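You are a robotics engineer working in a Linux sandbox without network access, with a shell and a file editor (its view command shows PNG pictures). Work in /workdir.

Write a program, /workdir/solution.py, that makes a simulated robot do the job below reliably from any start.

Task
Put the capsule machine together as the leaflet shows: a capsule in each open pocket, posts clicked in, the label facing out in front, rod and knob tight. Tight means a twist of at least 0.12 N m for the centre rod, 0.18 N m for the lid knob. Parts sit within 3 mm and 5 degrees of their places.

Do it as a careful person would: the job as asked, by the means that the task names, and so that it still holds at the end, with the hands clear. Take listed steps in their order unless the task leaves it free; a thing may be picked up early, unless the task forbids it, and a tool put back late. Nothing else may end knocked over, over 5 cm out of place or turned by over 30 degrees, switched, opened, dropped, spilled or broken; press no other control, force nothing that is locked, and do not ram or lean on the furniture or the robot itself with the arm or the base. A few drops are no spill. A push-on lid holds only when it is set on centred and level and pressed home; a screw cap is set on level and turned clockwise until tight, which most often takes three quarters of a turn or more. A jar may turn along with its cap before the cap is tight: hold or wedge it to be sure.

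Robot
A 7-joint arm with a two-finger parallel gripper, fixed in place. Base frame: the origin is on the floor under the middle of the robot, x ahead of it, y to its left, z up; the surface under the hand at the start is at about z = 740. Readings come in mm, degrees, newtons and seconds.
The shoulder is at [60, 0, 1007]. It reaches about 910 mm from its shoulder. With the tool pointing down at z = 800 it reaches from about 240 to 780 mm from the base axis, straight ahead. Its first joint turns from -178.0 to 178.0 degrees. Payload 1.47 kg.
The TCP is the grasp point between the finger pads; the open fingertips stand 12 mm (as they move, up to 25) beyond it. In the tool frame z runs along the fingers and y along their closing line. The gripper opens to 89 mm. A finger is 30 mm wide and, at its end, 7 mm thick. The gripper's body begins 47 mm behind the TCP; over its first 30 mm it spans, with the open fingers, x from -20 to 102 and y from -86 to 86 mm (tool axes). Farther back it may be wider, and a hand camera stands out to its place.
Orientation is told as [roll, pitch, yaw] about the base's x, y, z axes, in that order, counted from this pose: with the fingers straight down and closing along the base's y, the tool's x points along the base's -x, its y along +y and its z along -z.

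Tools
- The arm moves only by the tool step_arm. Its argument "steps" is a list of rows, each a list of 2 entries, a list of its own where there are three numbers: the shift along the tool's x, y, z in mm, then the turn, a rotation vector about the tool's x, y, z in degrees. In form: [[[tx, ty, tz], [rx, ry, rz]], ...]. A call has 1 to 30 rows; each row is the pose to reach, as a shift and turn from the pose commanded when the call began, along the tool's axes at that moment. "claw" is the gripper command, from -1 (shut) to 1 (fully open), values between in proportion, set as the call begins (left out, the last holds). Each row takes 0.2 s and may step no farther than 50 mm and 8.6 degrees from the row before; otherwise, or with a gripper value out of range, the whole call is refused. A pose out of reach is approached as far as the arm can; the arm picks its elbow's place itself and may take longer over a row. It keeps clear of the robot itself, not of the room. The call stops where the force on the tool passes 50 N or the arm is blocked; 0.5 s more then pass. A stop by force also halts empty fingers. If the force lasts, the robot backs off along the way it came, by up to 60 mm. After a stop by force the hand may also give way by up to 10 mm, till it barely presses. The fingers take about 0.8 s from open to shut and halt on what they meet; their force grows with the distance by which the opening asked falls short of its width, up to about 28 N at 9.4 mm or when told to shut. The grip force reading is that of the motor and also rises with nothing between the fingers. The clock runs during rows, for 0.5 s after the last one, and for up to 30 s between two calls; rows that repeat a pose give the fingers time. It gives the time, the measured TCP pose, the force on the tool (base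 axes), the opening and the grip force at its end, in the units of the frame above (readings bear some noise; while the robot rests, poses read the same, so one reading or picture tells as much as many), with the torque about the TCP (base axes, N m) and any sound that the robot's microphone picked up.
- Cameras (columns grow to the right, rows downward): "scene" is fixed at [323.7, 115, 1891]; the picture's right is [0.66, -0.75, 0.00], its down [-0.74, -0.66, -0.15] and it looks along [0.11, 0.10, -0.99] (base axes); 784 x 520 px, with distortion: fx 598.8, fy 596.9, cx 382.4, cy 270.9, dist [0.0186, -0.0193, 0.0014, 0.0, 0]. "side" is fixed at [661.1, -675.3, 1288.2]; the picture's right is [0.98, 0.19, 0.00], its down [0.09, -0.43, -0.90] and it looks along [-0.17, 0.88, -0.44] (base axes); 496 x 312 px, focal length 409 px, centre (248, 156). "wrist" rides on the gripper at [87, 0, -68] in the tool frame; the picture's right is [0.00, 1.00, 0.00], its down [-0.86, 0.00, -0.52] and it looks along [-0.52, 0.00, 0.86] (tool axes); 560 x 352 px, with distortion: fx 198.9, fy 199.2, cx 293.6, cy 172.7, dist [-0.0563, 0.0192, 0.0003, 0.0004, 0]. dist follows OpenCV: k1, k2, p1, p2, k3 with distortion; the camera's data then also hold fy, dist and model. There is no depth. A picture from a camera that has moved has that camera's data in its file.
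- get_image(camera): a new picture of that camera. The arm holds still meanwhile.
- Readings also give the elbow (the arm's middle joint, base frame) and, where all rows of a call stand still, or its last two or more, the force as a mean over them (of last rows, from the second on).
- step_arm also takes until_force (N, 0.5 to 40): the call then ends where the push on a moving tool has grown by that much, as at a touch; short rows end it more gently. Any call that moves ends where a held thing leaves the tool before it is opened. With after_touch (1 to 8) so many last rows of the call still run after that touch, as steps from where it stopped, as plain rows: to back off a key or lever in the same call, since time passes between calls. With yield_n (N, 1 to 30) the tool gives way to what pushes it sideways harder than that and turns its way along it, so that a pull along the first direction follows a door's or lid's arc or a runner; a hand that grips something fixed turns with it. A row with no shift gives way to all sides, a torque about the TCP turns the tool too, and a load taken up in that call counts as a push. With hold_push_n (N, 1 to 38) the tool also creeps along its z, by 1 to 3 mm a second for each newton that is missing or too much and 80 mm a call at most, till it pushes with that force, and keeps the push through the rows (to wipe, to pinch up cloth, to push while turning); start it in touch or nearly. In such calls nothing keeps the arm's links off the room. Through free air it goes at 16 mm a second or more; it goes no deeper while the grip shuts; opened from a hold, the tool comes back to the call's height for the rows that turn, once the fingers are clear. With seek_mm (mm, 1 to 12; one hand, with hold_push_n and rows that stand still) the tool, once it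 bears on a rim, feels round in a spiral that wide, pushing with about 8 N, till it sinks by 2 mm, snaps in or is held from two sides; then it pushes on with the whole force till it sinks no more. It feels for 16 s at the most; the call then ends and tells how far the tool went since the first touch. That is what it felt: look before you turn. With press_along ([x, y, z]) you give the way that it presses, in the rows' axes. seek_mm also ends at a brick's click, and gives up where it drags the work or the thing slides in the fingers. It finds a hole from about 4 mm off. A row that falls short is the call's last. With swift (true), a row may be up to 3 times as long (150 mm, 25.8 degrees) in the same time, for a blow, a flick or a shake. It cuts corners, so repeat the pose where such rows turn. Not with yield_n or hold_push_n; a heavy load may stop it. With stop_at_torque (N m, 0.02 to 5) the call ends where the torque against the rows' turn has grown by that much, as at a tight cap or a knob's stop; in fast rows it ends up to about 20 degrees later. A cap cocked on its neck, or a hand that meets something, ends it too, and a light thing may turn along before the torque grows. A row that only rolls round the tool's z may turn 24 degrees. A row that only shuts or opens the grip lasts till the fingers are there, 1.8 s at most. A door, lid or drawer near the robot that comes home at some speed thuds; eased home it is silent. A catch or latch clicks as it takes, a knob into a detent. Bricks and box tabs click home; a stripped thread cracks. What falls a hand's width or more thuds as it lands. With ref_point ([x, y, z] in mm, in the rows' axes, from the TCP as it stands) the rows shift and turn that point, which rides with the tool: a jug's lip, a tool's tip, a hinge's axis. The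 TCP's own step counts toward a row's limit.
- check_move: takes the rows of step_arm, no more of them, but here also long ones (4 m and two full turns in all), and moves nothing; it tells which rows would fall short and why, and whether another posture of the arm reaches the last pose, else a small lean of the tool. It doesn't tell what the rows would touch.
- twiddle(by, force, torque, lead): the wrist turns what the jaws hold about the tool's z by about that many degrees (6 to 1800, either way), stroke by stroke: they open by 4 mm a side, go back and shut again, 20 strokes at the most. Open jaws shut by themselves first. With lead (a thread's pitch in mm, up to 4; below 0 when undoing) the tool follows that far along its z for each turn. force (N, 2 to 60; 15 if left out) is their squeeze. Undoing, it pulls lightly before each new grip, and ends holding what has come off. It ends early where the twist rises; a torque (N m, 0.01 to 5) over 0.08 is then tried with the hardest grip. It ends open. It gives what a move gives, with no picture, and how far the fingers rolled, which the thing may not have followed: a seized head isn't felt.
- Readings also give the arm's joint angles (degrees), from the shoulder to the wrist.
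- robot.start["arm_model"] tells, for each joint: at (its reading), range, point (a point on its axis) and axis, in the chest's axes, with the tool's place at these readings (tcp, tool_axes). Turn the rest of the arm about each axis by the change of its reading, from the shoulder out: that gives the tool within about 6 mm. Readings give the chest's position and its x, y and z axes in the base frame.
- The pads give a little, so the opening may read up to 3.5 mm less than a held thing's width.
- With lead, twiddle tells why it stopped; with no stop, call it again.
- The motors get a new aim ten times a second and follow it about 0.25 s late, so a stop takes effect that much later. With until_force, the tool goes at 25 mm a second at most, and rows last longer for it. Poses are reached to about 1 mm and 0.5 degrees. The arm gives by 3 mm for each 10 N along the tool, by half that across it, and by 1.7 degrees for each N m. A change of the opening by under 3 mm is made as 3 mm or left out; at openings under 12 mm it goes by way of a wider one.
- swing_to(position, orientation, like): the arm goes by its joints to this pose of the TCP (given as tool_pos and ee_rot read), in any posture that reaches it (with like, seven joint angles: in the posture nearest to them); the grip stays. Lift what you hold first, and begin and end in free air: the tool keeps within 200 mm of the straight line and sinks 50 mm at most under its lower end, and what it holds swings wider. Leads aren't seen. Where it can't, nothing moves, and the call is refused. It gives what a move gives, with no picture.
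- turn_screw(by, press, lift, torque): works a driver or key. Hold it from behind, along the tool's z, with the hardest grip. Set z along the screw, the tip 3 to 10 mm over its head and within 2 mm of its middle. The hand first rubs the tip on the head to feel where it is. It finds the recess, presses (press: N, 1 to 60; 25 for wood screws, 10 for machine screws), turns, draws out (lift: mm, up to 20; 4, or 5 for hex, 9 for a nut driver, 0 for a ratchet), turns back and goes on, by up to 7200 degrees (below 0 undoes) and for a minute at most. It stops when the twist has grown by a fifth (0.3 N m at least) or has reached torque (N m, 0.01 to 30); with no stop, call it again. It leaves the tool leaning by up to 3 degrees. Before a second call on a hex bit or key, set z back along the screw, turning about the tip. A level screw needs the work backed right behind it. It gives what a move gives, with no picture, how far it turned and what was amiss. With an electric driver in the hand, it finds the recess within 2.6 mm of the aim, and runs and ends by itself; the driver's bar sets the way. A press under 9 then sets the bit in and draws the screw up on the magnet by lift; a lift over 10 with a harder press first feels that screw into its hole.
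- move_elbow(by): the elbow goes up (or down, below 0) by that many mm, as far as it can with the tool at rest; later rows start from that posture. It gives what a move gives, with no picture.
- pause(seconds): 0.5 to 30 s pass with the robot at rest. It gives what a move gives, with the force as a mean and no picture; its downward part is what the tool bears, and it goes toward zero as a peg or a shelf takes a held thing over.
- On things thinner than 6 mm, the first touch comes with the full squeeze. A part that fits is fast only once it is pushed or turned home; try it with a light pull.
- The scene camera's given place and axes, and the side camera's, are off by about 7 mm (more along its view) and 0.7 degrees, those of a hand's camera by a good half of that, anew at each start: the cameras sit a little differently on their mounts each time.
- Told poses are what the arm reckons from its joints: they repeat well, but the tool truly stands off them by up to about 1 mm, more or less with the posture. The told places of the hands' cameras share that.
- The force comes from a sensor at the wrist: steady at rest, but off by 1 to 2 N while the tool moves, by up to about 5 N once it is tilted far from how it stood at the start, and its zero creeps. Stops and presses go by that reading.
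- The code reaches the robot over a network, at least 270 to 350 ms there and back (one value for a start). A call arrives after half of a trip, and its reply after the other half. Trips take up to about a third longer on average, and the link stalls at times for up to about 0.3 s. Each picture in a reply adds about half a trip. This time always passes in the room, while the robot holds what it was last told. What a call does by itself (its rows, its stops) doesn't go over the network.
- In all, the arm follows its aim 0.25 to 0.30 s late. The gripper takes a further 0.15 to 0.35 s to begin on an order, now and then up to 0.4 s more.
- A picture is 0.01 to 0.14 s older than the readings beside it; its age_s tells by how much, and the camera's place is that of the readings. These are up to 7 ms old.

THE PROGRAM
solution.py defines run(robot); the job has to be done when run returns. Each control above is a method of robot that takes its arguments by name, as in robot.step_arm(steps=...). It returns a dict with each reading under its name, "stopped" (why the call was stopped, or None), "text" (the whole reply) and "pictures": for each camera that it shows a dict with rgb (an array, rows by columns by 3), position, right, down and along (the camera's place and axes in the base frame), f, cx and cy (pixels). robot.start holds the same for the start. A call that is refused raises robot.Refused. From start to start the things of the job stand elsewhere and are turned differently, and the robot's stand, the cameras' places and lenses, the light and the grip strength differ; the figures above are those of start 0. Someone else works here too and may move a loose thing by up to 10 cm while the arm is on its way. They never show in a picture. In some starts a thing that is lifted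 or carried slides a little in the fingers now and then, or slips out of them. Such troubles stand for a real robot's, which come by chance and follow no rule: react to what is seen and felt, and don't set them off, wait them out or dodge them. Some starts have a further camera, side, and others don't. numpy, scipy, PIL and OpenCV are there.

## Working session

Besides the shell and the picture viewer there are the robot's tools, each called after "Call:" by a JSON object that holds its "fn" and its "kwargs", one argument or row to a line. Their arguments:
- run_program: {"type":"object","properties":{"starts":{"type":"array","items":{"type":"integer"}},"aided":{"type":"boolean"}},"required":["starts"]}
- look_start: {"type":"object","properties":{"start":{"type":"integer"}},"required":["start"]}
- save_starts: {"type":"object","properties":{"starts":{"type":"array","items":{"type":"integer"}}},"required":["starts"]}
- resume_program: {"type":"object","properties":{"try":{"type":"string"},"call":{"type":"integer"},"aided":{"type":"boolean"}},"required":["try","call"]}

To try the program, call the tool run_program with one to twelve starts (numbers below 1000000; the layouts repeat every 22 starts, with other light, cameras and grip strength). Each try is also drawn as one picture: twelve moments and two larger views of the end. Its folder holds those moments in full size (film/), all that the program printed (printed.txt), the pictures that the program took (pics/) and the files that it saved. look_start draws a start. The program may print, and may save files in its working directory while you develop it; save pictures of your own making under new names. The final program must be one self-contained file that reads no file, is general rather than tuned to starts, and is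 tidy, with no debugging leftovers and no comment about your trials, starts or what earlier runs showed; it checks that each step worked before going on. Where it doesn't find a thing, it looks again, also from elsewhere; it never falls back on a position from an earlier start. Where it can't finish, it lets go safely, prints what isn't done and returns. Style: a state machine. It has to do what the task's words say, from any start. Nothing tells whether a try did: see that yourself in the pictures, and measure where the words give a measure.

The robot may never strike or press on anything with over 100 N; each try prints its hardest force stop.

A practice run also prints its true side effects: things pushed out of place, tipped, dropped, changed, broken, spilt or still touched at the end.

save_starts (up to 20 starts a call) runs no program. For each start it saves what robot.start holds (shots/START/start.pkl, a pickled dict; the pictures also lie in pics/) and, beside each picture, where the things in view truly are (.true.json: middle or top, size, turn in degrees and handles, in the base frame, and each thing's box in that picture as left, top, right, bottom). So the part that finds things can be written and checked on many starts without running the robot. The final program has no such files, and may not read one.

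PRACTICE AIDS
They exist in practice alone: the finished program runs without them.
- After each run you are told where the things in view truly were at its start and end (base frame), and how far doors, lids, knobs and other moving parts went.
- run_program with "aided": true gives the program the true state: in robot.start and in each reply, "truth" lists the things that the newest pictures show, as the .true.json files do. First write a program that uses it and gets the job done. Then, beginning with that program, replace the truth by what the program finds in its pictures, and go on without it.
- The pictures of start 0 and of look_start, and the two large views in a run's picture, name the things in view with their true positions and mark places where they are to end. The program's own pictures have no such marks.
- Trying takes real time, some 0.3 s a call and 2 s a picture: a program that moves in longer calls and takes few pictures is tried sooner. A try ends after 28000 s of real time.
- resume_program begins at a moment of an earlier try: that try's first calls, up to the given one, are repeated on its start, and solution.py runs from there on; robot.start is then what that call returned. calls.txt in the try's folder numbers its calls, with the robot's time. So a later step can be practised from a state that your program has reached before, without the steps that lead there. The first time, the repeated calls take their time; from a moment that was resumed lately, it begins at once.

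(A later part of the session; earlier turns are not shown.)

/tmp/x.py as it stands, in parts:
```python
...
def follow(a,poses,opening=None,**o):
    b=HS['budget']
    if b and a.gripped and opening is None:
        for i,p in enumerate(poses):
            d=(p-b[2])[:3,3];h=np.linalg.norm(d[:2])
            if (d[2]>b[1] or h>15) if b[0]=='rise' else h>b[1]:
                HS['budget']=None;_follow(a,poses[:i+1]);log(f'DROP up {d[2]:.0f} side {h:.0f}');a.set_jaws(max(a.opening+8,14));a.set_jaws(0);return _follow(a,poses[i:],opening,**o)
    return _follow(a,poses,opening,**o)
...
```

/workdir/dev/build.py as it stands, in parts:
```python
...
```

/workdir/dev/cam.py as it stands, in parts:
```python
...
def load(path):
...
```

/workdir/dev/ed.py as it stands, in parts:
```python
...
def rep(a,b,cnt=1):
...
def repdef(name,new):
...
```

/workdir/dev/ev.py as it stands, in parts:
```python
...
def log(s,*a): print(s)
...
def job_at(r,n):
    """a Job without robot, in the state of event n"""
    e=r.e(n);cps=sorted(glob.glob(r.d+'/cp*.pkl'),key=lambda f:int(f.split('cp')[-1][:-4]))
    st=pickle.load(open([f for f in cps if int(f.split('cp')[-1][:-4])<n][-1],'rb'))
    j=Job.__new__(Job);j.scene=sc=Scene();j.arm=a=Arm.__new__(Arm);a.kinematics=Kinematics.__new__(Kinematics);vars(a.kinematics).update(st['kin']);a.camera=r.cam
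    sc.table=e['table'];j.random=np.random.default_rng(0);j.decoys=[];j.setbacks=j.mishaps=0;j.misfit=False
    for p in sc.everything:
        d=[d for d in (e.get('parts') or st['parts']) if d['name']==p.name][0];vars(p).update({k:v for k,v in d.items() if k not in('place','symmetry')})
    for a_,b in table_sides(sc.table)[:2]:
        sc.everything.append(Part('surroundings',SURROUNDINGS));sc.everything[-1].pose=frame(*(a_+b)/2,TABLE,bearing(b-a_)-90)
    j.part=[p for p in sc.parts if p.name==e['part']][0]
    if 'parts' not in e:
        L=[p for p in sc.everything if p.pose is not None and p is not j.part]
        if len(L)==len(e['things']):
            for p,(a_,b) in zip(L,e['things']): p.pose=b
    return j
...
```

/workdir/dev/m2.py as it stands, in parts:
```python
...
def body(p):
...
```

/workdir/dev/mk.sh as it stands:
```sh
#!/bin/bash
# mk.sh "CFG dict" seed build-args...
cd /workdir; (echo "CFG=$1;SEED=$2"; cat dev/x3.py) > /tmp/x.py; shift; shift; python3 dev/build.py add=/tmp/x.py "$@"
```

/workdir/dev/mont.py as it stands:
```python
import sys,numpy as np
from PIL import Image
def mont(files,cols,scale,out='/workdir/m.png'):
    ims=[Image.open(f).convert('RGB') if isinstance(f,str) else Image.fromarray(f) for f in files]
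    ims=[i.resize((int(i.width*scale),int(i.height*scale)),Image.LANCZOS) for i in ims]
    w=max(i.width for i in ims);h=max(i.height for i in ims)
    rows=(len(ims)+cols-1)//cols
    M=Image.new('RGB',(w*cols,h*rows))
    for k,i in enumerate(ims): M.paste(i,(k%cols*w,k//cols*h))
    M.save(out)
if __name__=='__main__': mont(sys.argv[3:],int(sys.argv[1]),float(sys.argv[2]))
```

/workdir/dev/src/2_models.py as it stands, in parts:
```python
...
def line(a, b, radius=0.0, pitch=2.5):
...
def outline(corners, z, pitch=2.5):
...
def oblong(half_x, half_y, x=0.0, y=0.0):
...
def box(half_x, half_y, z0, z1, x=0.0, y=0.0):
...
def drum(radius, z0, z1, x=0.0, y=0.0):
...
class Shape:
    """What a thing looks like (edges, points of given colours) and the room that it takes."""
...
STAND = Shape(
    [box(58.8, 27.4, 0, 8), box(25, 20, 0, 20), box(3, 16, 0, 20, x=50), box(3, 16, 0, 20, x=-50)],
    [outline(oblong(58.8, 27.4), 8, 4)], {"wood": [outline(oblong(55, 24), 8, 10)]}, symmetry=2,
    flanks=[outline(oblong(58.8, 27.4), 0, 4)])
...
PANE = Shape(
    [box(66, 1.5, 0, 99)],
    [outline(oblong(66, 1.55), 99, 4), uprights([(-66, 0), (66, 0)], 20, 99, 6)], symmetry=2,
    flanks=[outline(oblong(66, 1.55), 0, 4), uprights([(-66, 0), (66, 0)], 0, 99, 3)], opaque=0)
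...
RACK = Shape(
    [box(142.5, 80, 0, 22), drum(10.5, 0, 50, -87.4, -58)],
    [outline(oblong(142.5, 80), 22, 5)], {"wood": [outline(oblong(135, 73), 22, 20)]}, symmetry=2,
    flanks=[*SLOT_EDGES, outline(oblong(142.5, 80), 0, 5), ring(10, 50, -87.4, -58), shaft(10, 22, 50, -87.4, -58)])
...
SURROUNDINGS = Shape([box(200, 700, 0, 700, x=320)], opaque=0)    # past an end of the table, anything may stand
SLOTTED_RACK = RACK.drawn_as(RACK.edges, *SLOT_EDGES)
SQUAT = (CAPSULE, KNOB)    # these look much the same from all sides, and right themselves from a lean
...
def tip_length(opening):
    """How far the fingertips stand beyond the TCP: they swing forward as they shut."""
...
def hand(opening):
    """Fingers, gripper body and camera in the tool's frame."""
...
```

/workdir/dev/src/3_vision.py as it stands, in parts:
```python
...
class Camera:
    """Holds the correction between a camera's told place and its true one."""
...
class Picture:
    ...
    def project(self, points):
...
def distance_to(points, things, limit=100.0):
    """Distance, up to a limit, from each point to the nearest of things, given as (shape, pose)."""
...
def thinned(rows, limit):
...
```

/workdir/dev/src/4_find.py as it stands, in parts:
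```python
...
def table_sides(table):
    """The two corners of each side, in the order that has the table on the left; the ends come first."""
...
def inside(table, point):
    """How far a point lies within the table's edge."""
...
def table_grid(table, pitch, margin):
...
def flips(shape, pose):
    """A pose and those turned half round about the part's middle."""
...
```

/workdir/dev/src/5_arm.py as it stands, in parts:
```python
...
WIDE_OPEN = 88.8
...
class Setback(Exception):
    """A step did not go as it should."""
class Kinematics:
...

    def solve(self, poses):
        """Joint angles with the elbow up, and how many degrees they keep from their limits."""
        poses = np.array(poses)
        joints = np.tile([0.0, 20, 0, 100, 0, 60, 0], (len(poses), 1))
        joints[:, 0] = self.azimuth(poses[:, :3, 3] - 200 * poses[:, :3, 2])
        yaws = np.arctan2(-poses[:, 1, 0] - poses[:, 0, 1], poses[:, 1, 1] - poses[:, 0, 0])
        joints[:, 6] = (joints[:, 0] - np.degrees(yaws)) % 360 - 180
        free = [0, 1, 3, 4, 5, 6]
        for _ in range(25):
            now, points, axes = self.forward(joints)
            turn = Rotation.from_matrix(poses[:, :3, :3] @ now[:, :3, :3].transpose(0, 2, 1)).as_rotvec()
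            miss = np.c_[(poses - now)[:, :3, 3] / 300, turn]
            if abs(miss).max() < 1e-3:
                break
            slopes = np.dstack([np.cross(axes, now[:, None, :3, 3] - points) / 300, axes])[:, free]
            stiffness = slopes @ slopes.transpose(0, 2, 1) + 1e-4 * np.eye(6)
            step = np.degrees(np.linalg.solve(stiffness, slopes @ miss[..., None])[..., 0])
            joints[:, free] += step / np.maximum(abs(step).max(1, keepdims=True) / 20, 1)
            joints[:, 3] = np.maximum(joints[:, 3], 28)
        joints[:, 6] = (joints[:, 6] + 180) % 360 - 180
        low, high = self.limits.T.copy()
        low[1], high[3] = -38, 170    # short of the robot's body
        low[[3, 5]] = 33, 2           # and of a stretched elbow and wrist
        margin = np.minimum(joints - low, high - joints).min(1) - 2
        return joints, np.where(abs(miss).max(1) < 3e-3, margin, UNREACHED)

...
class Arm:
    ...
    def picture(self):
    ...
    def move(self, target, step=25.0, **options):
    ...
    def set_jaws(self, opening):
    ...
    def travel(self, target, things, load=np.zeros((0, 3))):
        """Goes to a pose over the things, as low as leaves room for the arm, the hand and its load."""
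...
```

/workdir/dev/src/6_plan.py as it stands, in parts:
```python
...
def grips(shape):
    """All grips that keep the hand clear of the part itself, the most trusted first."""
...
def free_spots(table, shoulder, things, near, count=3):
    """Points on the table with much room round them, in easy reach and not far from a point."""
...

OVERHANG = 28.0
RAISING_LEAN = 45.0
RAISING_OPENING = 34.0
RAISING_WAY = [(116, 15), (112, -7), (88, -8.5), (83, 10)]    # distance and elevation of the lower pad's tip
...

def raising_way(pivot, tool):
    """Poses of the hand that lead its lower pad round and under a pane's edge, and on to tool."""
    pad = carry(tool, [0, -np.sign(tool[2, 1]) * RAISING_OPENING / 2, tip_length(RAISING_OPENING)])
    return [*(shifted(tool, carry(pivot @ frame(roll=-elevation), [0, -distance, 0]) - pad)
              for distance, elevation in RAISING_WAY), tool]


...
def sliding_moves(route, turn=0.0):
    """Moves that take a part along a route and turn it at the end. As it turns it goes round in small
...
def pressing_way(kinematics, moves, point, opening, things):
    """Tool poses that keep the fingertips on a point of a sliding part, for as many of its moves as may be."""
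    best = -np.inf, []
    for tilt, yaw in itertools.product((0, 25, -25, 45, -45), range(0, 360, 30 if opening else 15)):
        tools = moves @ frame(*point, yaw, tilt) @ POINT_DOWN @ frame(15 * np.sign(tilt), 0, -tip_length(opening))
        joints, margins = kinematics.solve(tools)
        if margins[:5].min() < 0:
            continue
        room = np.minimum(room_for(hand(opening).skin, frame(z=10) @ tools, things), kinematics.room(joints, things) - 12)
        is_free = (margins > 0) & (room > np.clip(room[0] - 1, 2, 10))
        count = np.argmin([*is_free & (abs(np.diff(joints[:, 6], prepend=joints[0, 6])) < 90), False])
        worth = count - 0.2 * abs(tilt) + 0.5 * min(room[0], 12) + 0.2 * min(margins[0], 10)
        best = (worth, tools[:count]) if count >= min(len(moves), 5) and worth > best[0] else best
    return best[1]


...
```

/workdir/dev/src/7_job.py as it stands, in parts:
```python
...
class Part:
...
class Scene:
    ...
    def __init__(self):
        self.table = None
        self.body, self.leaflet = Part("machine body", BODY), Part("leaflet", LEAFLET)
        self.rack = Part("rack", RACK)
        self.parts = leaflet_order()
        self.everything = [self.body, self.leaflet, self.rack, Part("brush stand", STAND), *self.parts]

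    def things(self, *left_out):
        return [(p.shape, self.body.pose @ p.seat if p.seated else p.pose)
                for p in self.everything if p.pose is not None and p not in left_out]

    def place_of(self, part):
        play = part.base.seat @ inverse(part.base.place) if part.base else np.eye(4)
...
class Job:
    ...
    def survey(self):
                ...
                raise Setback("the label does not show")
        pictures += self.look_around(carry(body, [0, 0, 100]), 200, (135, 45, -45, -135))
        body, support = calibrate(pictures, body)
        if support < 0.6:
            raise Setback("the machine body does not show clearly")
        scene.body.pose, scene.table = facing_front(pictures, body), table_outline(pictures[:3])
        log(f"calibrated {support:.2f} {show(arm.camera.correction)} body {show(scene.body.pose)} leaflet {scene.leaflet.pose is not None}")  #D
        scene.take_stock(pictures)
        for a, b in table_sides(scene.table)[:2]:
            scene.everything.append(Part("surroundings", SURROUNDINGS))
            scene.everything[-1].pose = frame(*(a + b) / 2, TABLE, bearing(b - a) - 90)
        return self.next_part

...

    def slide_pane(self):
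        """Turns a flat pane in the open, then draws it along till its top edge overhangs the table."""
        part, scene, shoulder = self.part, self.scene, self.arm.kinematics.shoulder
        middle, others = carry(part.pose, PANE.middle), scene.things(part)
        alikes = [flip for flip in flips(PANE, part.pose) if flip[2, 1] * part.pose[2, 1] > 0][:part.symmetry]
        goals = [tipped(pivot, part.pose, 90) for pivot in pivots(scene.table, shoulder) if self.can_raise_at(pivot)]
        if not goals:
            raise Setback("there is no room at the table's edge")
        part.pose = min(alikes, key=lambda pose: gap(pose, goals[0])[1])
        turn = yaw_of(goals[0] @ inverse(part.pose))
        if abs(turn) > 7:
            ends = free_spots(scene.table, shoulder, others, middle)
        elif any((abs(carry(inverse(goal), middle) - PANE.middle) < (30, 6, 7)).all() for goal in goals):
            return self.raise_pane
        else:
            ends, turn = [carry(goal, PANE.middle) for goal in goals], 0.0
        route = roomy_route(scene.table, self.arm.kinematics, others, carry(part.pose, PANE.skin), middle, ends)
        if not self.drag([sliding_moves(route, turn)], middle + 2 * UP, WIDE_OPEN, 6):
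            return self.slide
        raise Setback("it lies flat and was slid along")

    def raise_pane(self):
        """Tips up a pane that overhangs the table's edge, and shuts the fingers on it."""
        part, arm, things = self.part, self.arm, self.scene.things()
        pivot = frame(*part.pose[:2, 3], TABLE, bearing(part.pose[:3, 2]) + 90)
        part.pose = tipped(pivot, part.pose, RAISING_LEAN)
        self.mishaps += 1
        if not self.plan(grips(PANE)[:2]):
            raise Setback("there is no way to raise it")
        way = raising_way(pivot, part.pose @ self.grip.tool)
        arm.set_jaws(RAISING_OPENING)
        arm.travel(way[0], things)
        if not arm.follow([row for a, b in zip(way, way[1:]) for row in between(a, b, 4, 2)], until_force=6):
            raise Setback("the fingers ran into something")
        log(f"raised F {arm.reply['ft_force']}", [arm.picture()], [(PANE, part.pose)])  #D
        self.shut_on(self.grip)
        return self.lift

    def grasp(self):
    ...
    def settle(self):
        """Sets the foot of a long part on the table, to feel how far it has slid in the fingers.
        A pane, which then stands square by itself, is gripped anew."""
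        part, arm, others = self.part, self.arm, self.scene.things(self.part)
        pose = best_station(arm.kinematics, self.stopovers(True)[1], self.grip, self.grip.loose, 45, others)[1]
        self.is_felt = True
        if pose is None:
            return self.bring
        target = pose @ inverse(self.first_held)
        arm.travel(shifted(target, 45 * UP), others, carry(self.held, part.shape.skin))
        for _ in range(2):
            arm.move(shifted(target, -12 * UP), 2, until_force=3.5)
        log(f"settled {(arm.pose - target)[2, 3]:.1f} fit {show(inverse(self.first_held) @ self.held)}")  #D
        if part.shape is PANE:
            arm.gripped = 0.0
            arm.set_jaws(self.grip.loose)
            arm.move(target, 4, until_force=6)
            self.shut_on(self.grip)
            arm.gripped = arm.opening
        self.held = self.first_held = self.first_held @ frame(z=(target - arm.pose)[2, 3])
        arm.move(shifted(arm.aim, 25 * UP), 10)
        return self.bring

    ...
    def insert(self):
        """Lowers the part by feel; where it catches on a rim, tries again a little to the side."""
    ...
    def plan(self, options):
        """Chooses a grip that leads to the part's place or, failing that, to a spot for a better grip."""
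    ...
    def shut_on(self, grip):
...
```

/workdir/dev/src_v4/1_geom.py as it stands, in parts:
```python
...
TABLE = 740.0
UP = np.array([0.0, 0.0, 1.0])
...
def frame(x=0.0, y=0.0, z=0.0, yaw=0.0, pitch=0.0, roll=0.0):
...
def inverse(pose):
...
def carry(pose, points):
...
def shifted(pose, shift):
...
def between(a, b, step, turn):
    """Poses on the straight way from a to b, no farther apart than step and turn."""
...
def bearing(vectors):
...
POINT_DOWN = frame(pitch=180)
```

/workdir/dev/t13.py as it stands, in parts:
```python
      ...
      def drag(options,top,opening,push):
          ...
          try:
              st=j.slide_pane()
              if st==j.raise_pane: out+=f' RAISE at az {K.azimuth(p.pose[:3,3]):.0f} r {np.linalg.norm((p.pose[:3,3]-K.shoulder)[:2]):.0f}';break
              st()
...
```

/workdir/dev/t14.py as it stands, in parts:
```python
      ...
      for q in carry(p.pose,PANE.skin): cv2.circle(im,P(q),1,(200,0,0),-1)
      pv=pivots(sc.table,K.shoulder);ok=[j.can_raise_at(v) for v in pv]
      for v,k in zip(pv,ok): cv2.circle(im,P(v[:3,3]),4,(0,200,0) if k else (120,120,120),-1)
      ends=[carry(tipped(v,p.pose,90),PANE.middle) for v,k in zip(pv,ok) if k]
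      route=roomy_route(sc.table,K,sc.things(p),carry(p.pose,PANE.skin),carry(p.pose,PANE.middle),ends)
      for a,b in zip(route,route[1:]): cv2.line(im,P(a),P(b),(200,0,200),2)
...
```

```bash
cd /workdir; cat dev/src/4_find.py
```

```text
# ---------------------------------------------------------------- finding things on the table

ON_TABLE = (5, 5, 0, 0, 0, 5)
ANY_WAY = (5, 5, 5, 8, 8, 8)
# The height and the least and greatest area of the patch of colour that gives a thing away.
PATCHES = {BODY: (80, 12000, 60000), RACK: (22, 12000, 70000), LID: (12, 9000, 40000),
           WHEEL: (10, 2500, 14000), DECK: (5, 5000, 19000), BRUSH: (19, 1000, 6000),
           STAND: (8, 500, 10000), DRAWER: (30, 1400, 8000), CAPSULE: (24, 80, 1100),
           MECHANISM: (52, 350, 4500), KNOB: (22, 120, 1300)}


def resting_poses(shape, point):
    """The ways in which a thing may lie at a point, and how far a fit may stray from them."""
    if shape is not BRUSH:
        return all_turns(shape, point), ON_TABLE
    leans = [frame(z=z, pitch=pitch) @ frame(z=-19) for z, pitch in ((15, -26), (22, 0), (19, 28))]
    return [pose @ lean for pose in all_turns(shape, point) for lean in leans], ANY_WAY


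def table_outline(pictures):
    corners = []
    for picture in pictures:
        mask = cv2.morphologyEx(picture.colours["green"] & picture.clear, cv2.MORPH_OPEN, np.ones((7, 7)))
        for contour in cv2.findContours(mask, cv2.RETR_EXTERNAL, cv2.CHAIN_APPROX_SIMPLE)[0]:
            if cv2.contourArea(contour) > 0.02 * mask.size:
                corners.extend(picture.on_level(contour, TABLE)[:, :2])
    return cv2.convexHull(np.array(corners, np.float32)) if corners else None


def table_sides(table):
    """The two corners of each side, in the order that has the table on the left; the ends come first."""
    corners = cv2.boxPoints(cv2.minAreaRect(table))
    return sorted(zip(corners, np.roll(corners, -1, 0)), key=lambda side: np.linalg.norm(side[1] - side[0]))


def inside(table, point):
    """How far a point lies within the table's edge."""
    return cv2.pointPolygonTest(table, (float(point[0]), float(point[1])), True)


def sightings(pictures, shape, table, others):
    """Poses and qualities of all that looks like a shape and is none of others, the best first."""
    height, smallest, largest = PATCHES[shape]
    seeds, found = [], []
    for picture in pictures:
        for seed in picture.blobs(next(iter(shape.paints)), TABLE + height, smallest, largest):
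            ray = seed + np.arange(-12, 300, 4)[:, None] * unit(picture.pose[:3, 3] - seed)
            if inside(table, seed) > -15 and distance_to(ray, others).min() > 1:
                seeds.append((unit(seed - picture.pose[:3, 3])[2], seed))
    tried = []
    for _, seed in sorted(seeds, key=lambda entry: entry[0])[:12]:
        views = by_view(pictures, seed)
        if not views or any(np.linalg.norm((seed - point)[:2]) < near for point, near in tried):
            continue
        poses, spread = resting_poses(shape, seed)
        span = 40 if shape is STAND else np.clip(0.25 * shape.radius, 8, 30)
        pose, quality = locate(views, shape, poses, span, spread, others, keep=8 if shape is BRUSH else 3)
        tried.append((seed, max(span / 2, 0.6 * shape.radius * (quality > 0.6))))
        found.append((pose, quality))
    distinct = []
    for pose, quality in sorted(found, key=lambda entry: -entry[1]):
        if all(gap(pose, other)[0] > 20 for other, _ in distinct):
            distinct.append((pose, quality))
    return distinct


def facing_front(pictures, body):
    """Of the body's four look-alike turns, the one with the notch in the front wall."""
    def mismatch(pose):
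        notch = Shape(BODY.solids, [outline(oblong(24, 9.5, -30, -70.5), 100, 2)])
        along = abs(notch.edges[:, 3]) > 0.5
        supports = []
        for chosen in (along, ~along):
            part = Shape(BODY.solids, [notch.edges[chosen]])
            supports.append(refine(pictures, part, pose, (0.1, 0.1, 0, 0, 0, 0), reaches=(1.2,))[1])
        return supports[0] - supports[1]
    return min((body @ frame(yaw=turn) for turn in (0, 90, 180, 270)), key=mismatch)


def find_leaflet(pictures, table, shoulder):
    """The pose of the standing leaflet, from the long straight foot of its white sheet."""
    best = None, 0.4
    for picture in pictures:
        mask = cv2.morphologyEx(picture.colours["pale"] & picture.clear, cv2.MORPH_CLOSE, np.ones((7, 7)))
        for contour in cv2.findContours(mask, cv2.RETR_LIST, cv2.CHAIN_APPROX_SIMPLE)[0]:
            corners = picture.on_level(cv2.approxPolyDP(contour, 3, True), TABLE + 5)
            for a, b in zip(corners, np.roll(corners, 1, 0)):
                if not 140 < np.linalg.norm(b - a) < 450 or min(inside(table, a), inside(table, b)) < 20:
                    continue
                if np.cross(b - a, a - shoulder)[2] < 0:
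                    a, b = b, a
                along = unit(b - a)
                yaw = np.degrees(np.arctan2(along[1], along[0]))
                poses = [frame(*middle[:2], TABLE, yaw) for middle in (a + 210 * along, b - 210 * along)]
                views = [picture, *(p for p in pictures if p is not picture)]
                best = max(best, locate(views, LEAFLET, poses, 12), key=lambda entry: entry[1])
    return best[0]


def label_share(pictures, pane):
    """How much of the label's yellow shows on a pane's -y side, whichever way the pane leans."""
    shares = [0.0]
    for picture, lean in itertools.product(pictures, (-PANE_LEAN, PANE_LEAN)):
        points = carry(pane @ frame(roll=lean), LABEL)
        if unit(picture.pose[:3, 3] - points.mean(0)) @ pane[:3, 1] < -0.25:
            yellow = picture.colours["yellow"] & picture.clear
            shares.append(picture.lookup(yellow, picture.project(points)).mean())
    return max(shares)


def label_match(pictures, pane):
    """How well the label shows where a pose has it: bright from the front and dull from behind."""
    total, points = 0.0, carry(pane, LABEL)
    for picture in pictures:
        front = -unit(picture.pose[:3, 3] - points.mean(0)) @ pane[:3, 1]
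        bright, dull = (picture.lookup(picture.colours[colour] & picture.clear, picture.project(points)).mean()
                        for colour in ("yellow", "straw"))
        total += abs(front) * (bright + dull) + front * (3 * bright - dull)
    return total




# ---------------------------------------------------------------- finding a part that has fallen

def table_grid(table, pitch, margin):
    low, high = table.min((0, 1)), table.max((0, 1))
    points = itertools.product(np.arange(low[0], high[0], pitch), np.arange(low[1], high[1], pitch), [TABLE])
    return np.array([point for point in points if inside(table, point) > margin])


def grounded(points, things):
    """Points moved up or down to the top of whatever stands there."""
    levels = TABLE + np.arange(208, -1, -2.0)
    columns = np.repeat(np.array(points, float)[:, None], len(levels), 1)
    columns[..., 2] = levels
    solid = distance_to(columns, [thing for thing in things if thing[0] not in (PANE, POST, ROD)], 1) <= 0
    solid[:, -1] = True
    return columns[np.arange(len(columns)), solid.argmax(1)]


def unexplained(picture, things, table):
    """A picture in which the leaflet and the edges of the table and of the things count as hidden."""
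    mask = picture.clear.copy()
    rim = carry(inverse(picture.pose), outline(list(table[:, 0]), TABLE, 1)[:, :3])
    for pixel in picture.pixels(rim[rim[:, 2] > 50]):
        cv2.circle(mask, np.round(pixel).astype(int).tolist(), 3, 0, -1)
    for shape, pose in things:
        if shape is LEAFLET:
            hull = cv2.convexHull(picture.project(carry(pose, shape.skin)).astype(np.int32))
            cv2.polylines(cv2.fillConvexPoly(mask, hull, 0), [hull], True, 0, 8)
        points, directions = visible_edges(picture, shape, pose, every=True)
        ends = picture.project(carry(pose, points[:, None] + [[-2.5], [2.5]] * directions[:, None]))
        cv2.polylines(mask, list(np.round(ends).astype(np.int32)), False, 0, 2)
    rest = copy.copy(picture)
    rest.clear = mask
    return rest


def match_scores(pictures, maps, shape, poses):
    """How well each of many poses matches the pictures' edge maps and colours."""
    edges, total = thinned(shape.all_edges, 60).astype(np.float32), 0.0
    for picture, image in zip(pictures, maps):
        to_camera = (inverse(picture.pose) @ poses).astype(np.float32)
        turns, shifts = to_camera[:, :3, :3].transpose(0, 2, 1), to_camera[:, None, :3, 3]
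        points = edges[:, :3] @ turns + shifts
        normals = unit(np.cross(edges[:, 3:6] @ turns, points))
        layer = np.round(np.arctan2(normals[..., 1], normals[..., 0]) / np.pi * DIRECTIONS).astype(int)
        total += picture.lookup(image, picture.pixels(points + edges[:, 6:7] * normals), layer % DIRECTIONS).mean(1)
        for colour, painted in shape.paints.items():
            pixels = picture.pixels(thinned(painted, 10).astype(np.float32) @ turns + shifts)
            total += 0.3 / len(shape.paints) * picture.lookup(picture.colours[colour], pixels).mean(1)
    return total


def strewn(shape, seeds, random):
    """For each seed a pose that rests at its level, on a face or leaning on an edge."""
    count = len(seeds)
    angles = np.c_[random.uniform(0, 360, count), random.uniform(-45, 45, count) * random.integers(0, 2, count)]
    faces = Rotation.create_group("O").as_matrix()[random.integers(0, 24, count)]
    turns = Rotation.from_euler("ZX", angles, degrees=True).as_matrix() @ faces
    poses = np.tile(np.eye(4), (count, 1, 1))
    poses[:, :3, :3] = turns
    poses[:, :3, 3] = seeds - (turns @ random.choice(shape.all_edges, count)[:, :3, None])[..., 0]
    poses[:, 2, 3] = seeds[:, 2] - (turns[:, 2] @ shape.skin.T).min(1)
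    return poses


def jostled(shape, poses, size, random):
    """Poses moved at random so that their edges shift by about size; half of them stay level."""
    values = random.normal(0, size, (len(poses), 6)) * random.uniform(0.2, 1.2, (len(poses), 1))
    values[::2, 2:5] = 0
    moved = poses.copy()
    moved[:, :3, :3] = Rotation.from_rotvec(1.5 * values[:, 3:] / shape.radius).as_matrix() @ poses[:, :3, :3]
    moved[:, :3, 3] += values[:, :3] + (poses - moved)[:, :3, :3] @ shape.middle
    return moved


def hunt(pictures, shape, seeds, table, others, random):
    """Likely poses, the best first, of a part that may lie at any of seeds and in any way."""
    fresh = [np.where(unexplained(p, others, table).clear, p.edge_maps, np.float32(0.12)) for p in pictures]

    @lru_cache(maxsize=1)
    def maps(size):
        kernel = np.ones((2 * size - 1, 2 * size - 1))
        return [np.array([cv2.GaussianBlur(cv2.dilate(cv2.blur(layer, (2, 2)), kernel), (0, 0), 0.6 * size)
                          for layer in layers]) for layers in fresh]

    seeds = grounded(seeds, others)
    odds = np.ones(len(seeds))
    for picture, layers in zip(pictures, fresh):
        signs = sum((picture.colours[colour] for colour in shape.paints), layers.max(0))
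        odds *= 0.05 + picture.lookup(cv2.GaussianBlur(signs, (0, 0), 4), picture.project(seeds + 8 * UP))
    poses, scores = [], []
    for _ in range(20):
        poses.append(strewn(shape, random.choice(seeds, 4000, p=odds / odds.sum()), random))
        scores.append(match_scores(pictures, maps(3), shape, poses[-1]))
    poses, scores = np.concatenate(poses), np.concatenate(scores)
    for size, keep in ((3, 400), (3, 250), (2, 150), (2, 100), (2, 60), (1, 40), (1, 30), (1, 20), (1, 16)):
        poses = poses[np.argsort(-scores)[:8 * keep]]
        sunk = distance_to(np.array([carry(pose, thinned(shape.skin, 40)) for pose in poses]), others, 1).min(1)
        poses = poses[np.argsort(sunk < -3 * size, kind="stable")]
        cells = np.round(np.c_[(poses[:, :3, :3] @ shape.middle + poses[:, :3, 3]) / 20, 1.5 * poses[:, :3, 2]])
        poses = poses[np.sort(np.unique(cells, axis=0, return_index=True)[1])[:keep]]
        for _ in range(2):
            brood = jostled(shape, np.repeat(poses, 24, 0), 1.6 * size, random)
            brood[::24] = poses
            scores = match_scores(pictures, maps(size), shape, brood).reshape(-1, 24)
            poses, scores = brood[24 * np.arange(len(poses)) + scores.argmax(1)], scores.max(1)
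    return list(poses[np.argsort(-scores)])


def flips(shape, pose):
    """A pose and those turned half round about the part's middle."""
    middle = frame(*shape.middle)
    return [pose @ middle @ frame(yaw=yaw, roll=roll) @ inverse(middle) for roll in (0, 180) for yaw in (0, 180)]
```

```bash
cd /workdir; cat > /tmp/a.py <<'E'
import sys;sys.path.insert(0,'/workdir/dev')
from ev import *
import os
ims=[]
PED=Shape([box(150, 170, -60, 0, x=18, y=37), drum(40, 0, 600, -115, 155)])
for s in range(40):
    f=f'shots/{s}/pics/000_scene.png'
    p=Picture(load(f),Camera());im=np.clip(cv2.imread(f)*1.5,0,255).astype(np.uint8)
    for u in p.project(carry(frame(z=740),np.vstack([outline(oblong(150,170,18,37),0,20)[:,:3],line((-115,155,0),(-115,155,500),pitch=20)[:,:3]]))): cv2.circle(im,u.astype(int).tolist(),3,(255,0,255),-1)
    ims.append(cv2.resize(im,(392,260),interpolation=cv2.INTER_AREA))
ims=ims[:20]
cv2.imwrite('m.png',np.vstack([np.hstack(ims[i:i+4]) for i in range(0,20,4)]))
E
python3 /tmp/a.py
```

```text
(no output)
```

View /workdir/m.png

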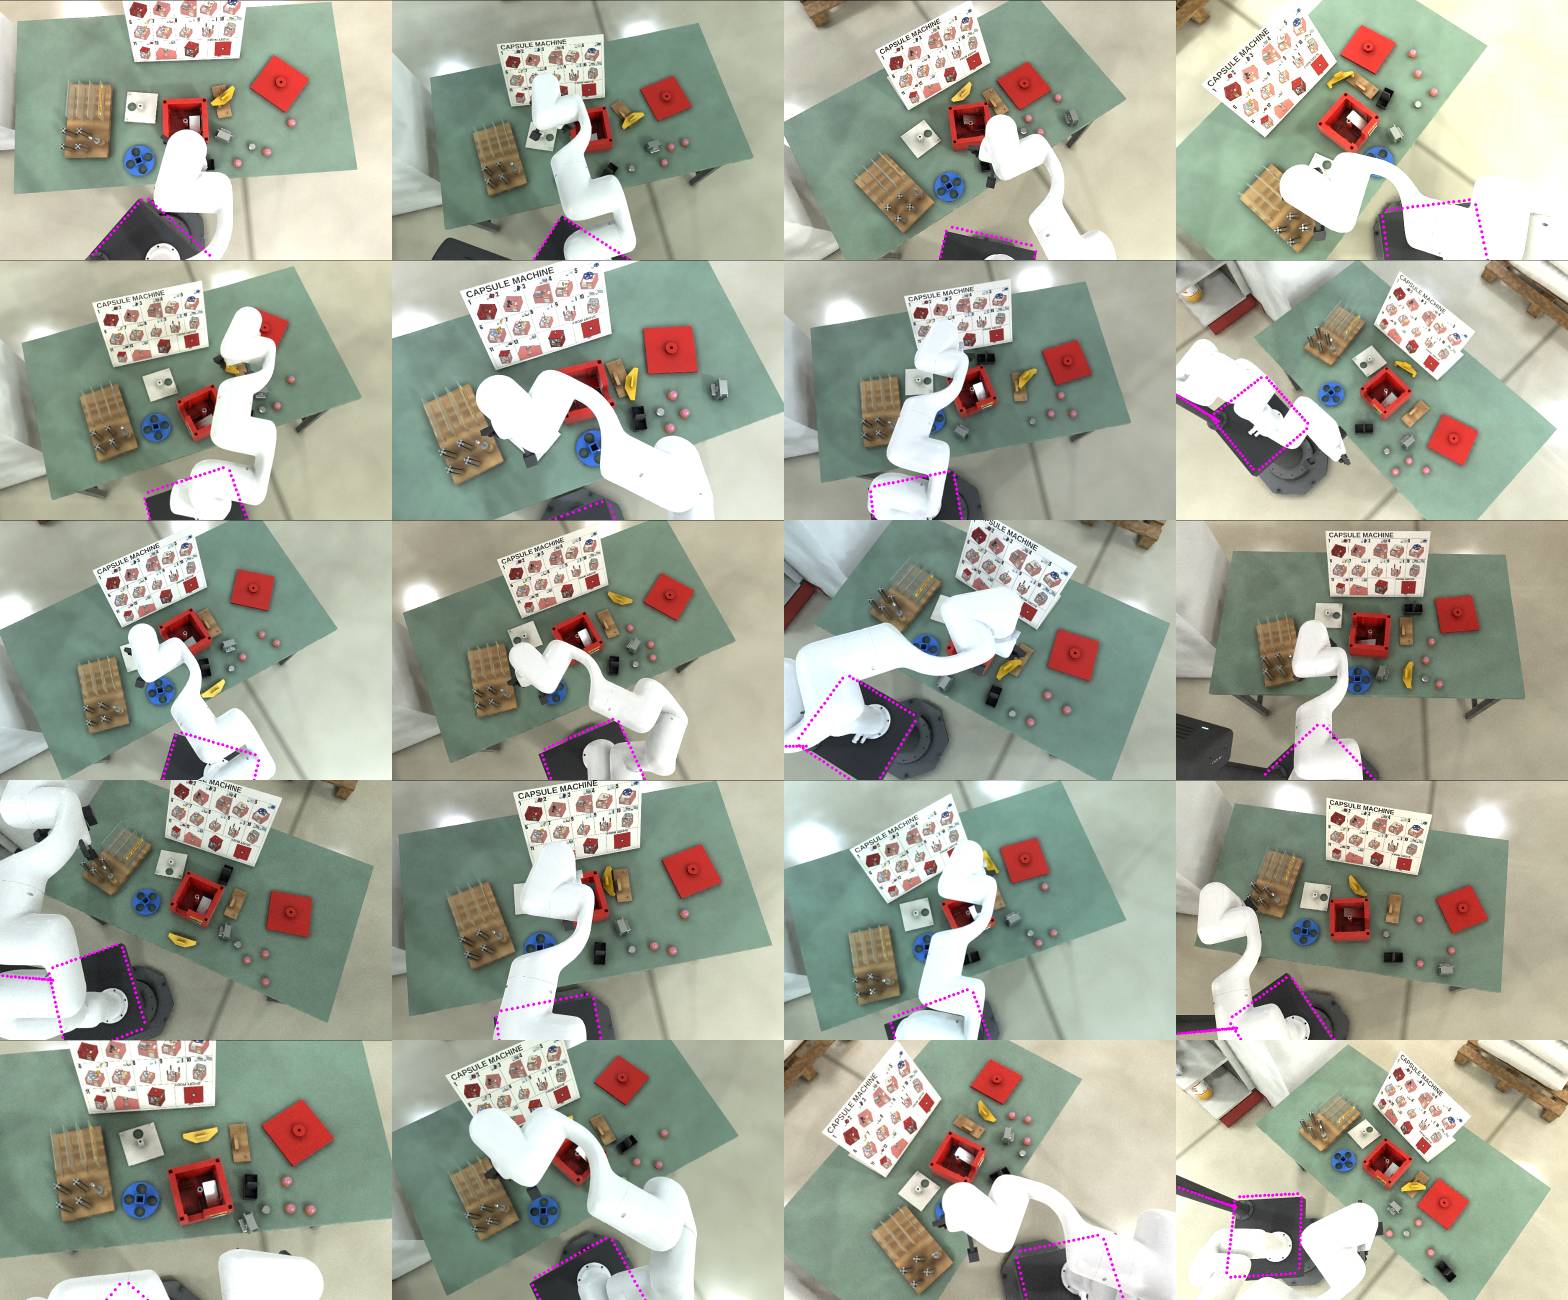

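```bash
cd /workdir; cp -r dev/src dev/src_v5; cat dev/ed.py; cat > /tmp/e.py <<'E'
import sys;sys.path.insert(0,'/workdir/dev')
from ed import *
rep('''SLOTTED_RACK = RACK''','''PEDESTAL = Shape([box(150, 170, -60, 0, 18, 37), drum(60, 0, 330, 60), drum(40, 0, 1000, -115, 155)],
                 opaque=0)    # the robot's own plate, column and camera mast
SLOTTED_RACK = RACK''')
rep('''        self.everything = [self.body, self.leaflet, self.rack, Part("brush stand", STAND), *self.parts]

    def things(self, *left_out):
        return [(p.shape, self.body.pose @ p.seat if p.seated else p.pose)
                for p in self.everything if p.pose is not None and p not in left_out]
''','''        self.everything = [self.body, self.leaflet, self.rack, Part("brush stand", STAND), *self.parts]
        self.fixtures = [(PEDESTAL, frame(z=TABLE))]

    def things(self, *left_out):
        return self.fixtures + [(p.shape, self.body.pose @ p.seat if p.seated else p.pose)
                                for p in self.everything if p.pose is not None and p not in left_out]
''')
rep('''        for a, b in table_sides(scene.table)[:2]:
            scene.everything.append(Part("surroundings", SURROUNDINGS))
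            scene.everything[-1].pose = frame(*(a + b) / 2, TABLE, bearing(b - a) - 90)
''','''        scene.fixtures += [(SURROUNDINGS, frame(*(a + b) / 2, TABLE, bearing(b - a) - 90))
                           for a, b in table_sides(scene.table)[:2]]
''')
rep('''    def solve(self, poses):
''','''    def solve(self, poses, fold=170):
''')
rep('''-38, 170    # short''','''-38, fold    # short''')
rep('''        low[[3, 5]] = 33, 2           #''','''        low[[3, 5]] = 33, 2            #''')
rep('''OVERHANG = 28.0
''','''LEDGE = 21.0    # how far the pane's middle stays within the table's edge
''')
repdef('pivots','''def ledges(table, shoulder):
    """Points along the table's near edge for the middle of a pane that overhangs it."""
    a, b = min(table_sides(table), key=lambda side: np.linalg.norm(sum(side) / 2 - shoulder[:2]))
    return [carry(frame(*point, TABLE, bearing(b - a)), [0, LEDGE - inside(table, point), 0])
            for point in np.linspace(a, b, 35)[4:-4]]
''')
repdef('tipped','''class Raising:
    """How a pane that lies over the table's edge is tipped up, and how much play that leaves the arm."""

    def __init__(self, kinematics, table, flat, grip, things):
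        pivot = frame(*flat[:2, 3], TABLE, bearing(flat[:3, 2]) + 90)
        left, right = (inside(table, carry(pivot, [x, -PANE.height, 0])) for x in (-48, 48))
        self.grip, self.play = grip, -min(left, right) - 15
        self.pane = pivot @ frame(z=1.5, roll=RAISING_LEAN) @ frame(yaw=180 * (flat[2, 1] < 0))
        tool = self.pane @ grip.tool
        pad = carry(tool, [0, -np.sign(tool[2, 1]) * RAISING_OPENING / 2, tip_length(RAISING_OPENING)])
        aside = np.clip(left - right, -48, 48)    # toward the corner that overhangs more
        self.way = [shifted(tool, carry(pivot @ frame(roll=-elevation), [aside, -distance, 0]) - pad)
                    for distance, elevation in RAISING_WAY] + [shifted(tool, aside * pivot[:3, 0])]
        if self.play > 0:
            joints, margins = kinematics.solve([*self.way, tool, tool @ frame(z=-45)])
            points = np.vstack([carry(pose, hand(RAISING_OPENING).skin) for pose in self.way])
            self.play = min(margins.min(), kinematics.room(joints, things).min() - 15, 90 - np.ptp(joints[:, 6]),
                            distance_to(points, things, 40).min() - 10,
                            *(-2 * inside(table, point) for point in points[points[:, 2] < TABLE + 4]))
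''')
repdef('raising_way','')
repdef('roomy_route','''def roomy_routes(table, kinematics, things, skin, start, ends):
    """For each of ends, the cost and the route that leave most room to a flat part, the hand and the arm."""
    grid = np.vstack([start, *ends, table_grid(table, 20, 25)])
    points = grid[:, None] + thinned(skin, 100) - start
    points[..., 2] = TABLE + 3
    reach = np.linalg.norm((grid - kinematics.shoulder)[:, :2], axis=1)
    joints = kinematics.solve([frame(*point) @ POINT_DOWN for point in grid])[0]
    room = np.min([distance_to(points, things, 25).min(1), [inside(table, point) / 2 for point in grid],
                   distance_to(grid + 120 * UP, things) - 45, kinematics.room(joints, things),
                   (reach - 240) / 2, (780 - reach) / 2], 0)
    steps = cdist(grid[:, :2], grid[:, :2])
    weights = (steps < 46) * (steps + 1) * (1 + (np.maximum(25 - room, 0) / 8) ** 4)
    costs, before = dijkstra(weights, indices=0, return_predecessors=True)
    routes = [[index + 1] for index in range(len(ends))]
    for route in routes:
        while before[route[0]] >= 0:
            route.insert(0, before[route[0]])
    return sorted(((costs[route[-1]], grid[route]) for route in routes), key=lambda option: option[0])
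''')
rep('''        joints, margins = kinematics.solve(tools)
        if margins[:5]''','''        joints, margins = kinematics.solve(tools, fold=180)
        if margins[:5]''')
repdef('slide_pane','''    def slide_pane(self):
        """Draws a flat pane along till its top edge overhangs the table. If need be, it is first turned in the open."""
        part, scene, kinematics = self.part, self.scene, self.arm.kinematics
        middle, skin, others = carry(part.pose, PANE.middle), carry(part.pose, PANE.skin), scene.things(part)
        if self.raising(part.pose).play > 3 and self.mishaps < 2 and abs(middle[2] - TABLE) < 8:
            return self.raise_pane
        ends = [end for end in ledges(scene.table, kinematics.shoulder)
                if self.mishaps < 2 or np.linalg.norm(end - middle) > 60]
        least, route, turn = np.inf, None, 0
        for (cost, way), angle in itertools.product(roomy_routes(scene.table, kinematics, others, skin, middle, ends),
                                                    sorted(range(-180, 180, 15), key=abs)):
            cost += 2 * abs(angle) + 150 * bool(angle)
            play = self.raising(frame(*way[-1], angle) @ shifted(part.pose, -middle)).play if cost < least else 0
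            cost += 50 * max(14 - play, 0)
            if play > 6 and cost < least:
                least, route, turn = cost, way, angle
        if route is None:
            raise Setback("there is no room at the table's edge")
        if turn:
            spots = free_spots(scene.table, kinematics.shoulder, others, middle)
            route = roomy_routes(scene.table, kinematics, others, skin, middle, spots)[0][1]
        self.mishaps = 0
        if not self.drag([sliding_moves(route, turn)], middle + 2 * UP, WIDE_OPEN, 6):
            return self.slide
        raise Setback("it lies flat and was slid along")
''')
repdef('raise_pane','''    def raise_pane(self):
        """Tips up a pane that overhangs the table's edge, and shuts the fingers on it."""
        part, arm, things = self.part, self.arm, self.scene.things()
        raising = self.raising(part.pose)
        part.pose, way = raising.pane, raising.way
        self.mishaps += 1
        if not self.plan([raising.grip]):
            raise Setback("there is no way to raise it")
        part.pose = raising.pane
        arm.set_jaws(RAISING_OPENING)
        arm.travel(way[0], things)
        if not arm.follow([row for a, b in zip(way, way[1:]) for row in between(a, b, 4, 2)], until_force=6):
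            raise Setback("the fingers ran into something")
        log(f"raised play {raising.play:.0f} F {arm.reply['ft_force']}", [arm.picture()], [(PANE, part.pose)])  #D
        self.shut_on(self.grip)
        return self.lift
''')
repdef('can_raise_at','''    def raising(self, flat):
        """The best way to tip up the pane if it lies at a pose; a plain pane has two edges to choose from."""
        alikes = [flip for flip in flips(PANE, flat) if flip[2, 1] * flat[2, 1] > 0][:self.part.symmetry]
        return max((Raising(self.arm.kinematics, self.scene.table, alike, grip, self.scene.things(self.part))
                    for alike in alikes for grip in grips(PANE)[:2]), key=lambda option: option.play)
''')
rep('''            arm.gripped = 0.0
            arm.set_jaws(self.grip.loose)
            arm.move(target, 4, until_force=6)
''','''            arm.gripped, self.first_held, target = 0.0, inverse(self.grip.tool), pose @ self.grip.tool
            arm.set_jaws(self.grip.loose)
            arm.move(shifted(arm.aim, (target - arm.aim)[2, 3] * UP), 4, until_force=6)
            arm.move(target, 4, until_force=6)
''')
E
python3 /tmp/e.py; sed -i '/for a_,b in table_sides(sc.table)/,+1d' dev/ev.py; sed -i "s/^    j.part=\[p for p in sc.parts/    sc.fixtures+=[(SURROUNDINGS,frame(*(a_+b)\/2,TABLE,bearing(b-a_)-90)) for a_,b in table_sides(sc.table)[:2]]\n&/" dev/ev.py
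sed -i "s/out+=f' RAISE at az/R=j.raising(p.pose);out+=f' RAISE play {R.play:.0f} aside {(inverse(R.pane)@R.way[-1])[0,3]:.0f} at az/" dev/t13.py
nproc; time (for s in 100 101 102 103 104 105 106 107 108 109 110 111; do echo 031_$s; done | OMP_NUM_THREADS=1 xargs -P 4 -n 1 python3 dev/t13.py)
```

```text
import glob
def rep(a,b,cnt=1):
    hits=[f for f in glob.glob('/workdir/dev/src/*.py') if a in open(f).read()]
    assert len(hits)==1,(hits,a)
    s=open(hits[0]).read();assert s.count(a)==cnt,(s.count(a),a);open(hits[0],'w').write(s.replace(a,b))
def repdef(name,new):
    import re
    pat=re.compile(r'^( *)(def|class) '+name+r'\b.*\n(?:(?:\1 +.*)?\n)*',re.M)
    hits=[f for f in glob.glob('/workdir/dev/src/*.py') if pat.search(open(f).read())]
    assert len(hits)==1,(hits,name)
    s=open(hits[0]).read();assert len(pat.findall(s))==1,name;m=pat.search(s)
    open(hits[0],'w').write(s[:m.start()]+(new.strip('\n')+('\n\n' if m.group(1) else '\n\n\n') if new else '')+s[m.end():])
2
031_100 front pane [317. 394. 759.] fence 612 37/37 RAISE play 15 aside -48 at az 21 r 357
031_102 plain pane 1 [561. -54. 744.] fence 626 39/42 4/4 RAISE play 22 aside -48 at az -38 r 247
031_103 plain pane 1 [432. 516. 759.] fence 524 23/23 21/21 RAISE play 21 aside 48 at az 56 r 311
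031_101 plain pane 1 [447.  48. 750.] fence 584 22/22 45/45 RAISE play 16 aside 48 at az 59 r 328
031_100 plain pane 2 [338. 529. 759.] 46/46 RAISE play 21 aside -48 at az 10 r 337
031_102 plain pane 3 [459. 167. 765.] 40/48 9/9 RAISE play 22 aside 48 at az -39 r 235
031_101 plain pane 2 [773. 258. 744.] 90/90 RAISE play 21 aside 2 at az 69 r 374
031_103 plain pane 3 [370. 394. 749.] 26/26 20/20 RAISE play 18 aside 48 at az 74 r 323
031_100 plain pane 3 [424. 574. 757.] 54/54 RAISE play 19 aside -48 at az 10 r 335
031_104 plain pane 3 [361. 561. 766.] fence 574 44/44 RAISE play 14 aside 48 at az 59 r 342
031_105 front pane [454.  40. 750.] fence 533 22/27 6/6 RAISE play 21 aside -48 at az -23 r 256
031_101 plain pane 3 [635. 255. 763.] 22/22 49/49 RAISE play 15 aside -48 at az 59 r 326
031_106 plain pane 3 [370. 565. 765.] fence 557 31/31 23/23 RAISE play 14 aside 48 at az 51 r 431
031_107 front pane [399. 486. 756.] fence 589 16/16 25/25 RAISE play 21 aside -48 at az 50 r 357
031_108 plain pane 1 [630. -59. 744.] fence 554 43/43 RAISE play 14 aside 48 at az -43 r 306
031_105 plain pane 1 [674. -80. 754.] 41/41 40/40 RAISE play 23 aside 48 at az 24 r 261
031_107 plain pane 3 [479. 516. 746.] 12/12 27/27 RAISE play 20 aside 48 at az 66 r 356
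031_108 plain pane 2 [618.  70. 756.] 26/26 39/39 RAISE play 17 aside -48 at az -45 r 294
031_105 plain pane 2 [610.  79. 746.] 16/16 41/41 RAISE play 24 aside 48 at az 43 r 304
031_110 front pane [219. 349. 761.] fence 618 41/41 21/21 RAISE play 19 aside 48 at az 58 r 318
031_109 plain pane 2 [811. 231. 744.] fence 603 none 6/7s none 7/7s 20/20 41/41 RAISE play 19 aside -4 at az 69 r 372
031_108 plain pane 3 [626.  57. 746.] 13/13 37/37 RAISE play 24 aside -48 at az -26 r 261
031_110 plain pane 1 [548. 475. 743.] 55/55 RAISE play 14 aside 48 at az 41 r 300
031_105 plain pane 3 [553.  94. 744.] 39/39 33/33 RAISE play 22 aside 48 at az 24 r 263
031_109 plain pane 3 [633. 218. 791.] 31/31 42/42 RAISE play 30 aside -48 at az 66 r 390
031_111 front pane [373. 579. 759.] fence 540 48/48 41/41 RAISE play 17 aside 48 at az 41 r 301
031_110 plain pane 2 [348. 528. 758.] 42/42 23/23 RAISE play 14 aside 48 at az 65 r 330
031_111 plain pane 3 [372. 642. 765.] 48/48 RAISE play 30 aside 48 at az 81 r 354
031_110 plain pane 3 [425. 533. 744.] 26/26 23/23 RAISE play 30 aside -48 at az 81 r 355
real	1m42.442s
user	3m14.520s
sys	0m4.791s
```

```bash
cd /workdir; bash dev/mk.sh "{'pane':(.55,['rise','transit','transit']),'post':(.15,['rise','transit']),'wheel':(.3,['rise','transit']),'capsule':(.2,['rise','transit']),'':(.4,['rise','transit'])}" 5 skip=10; python3 -c "import ast;ast.parse(open('solution.py').read())"
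```

```text
2451 lines
```

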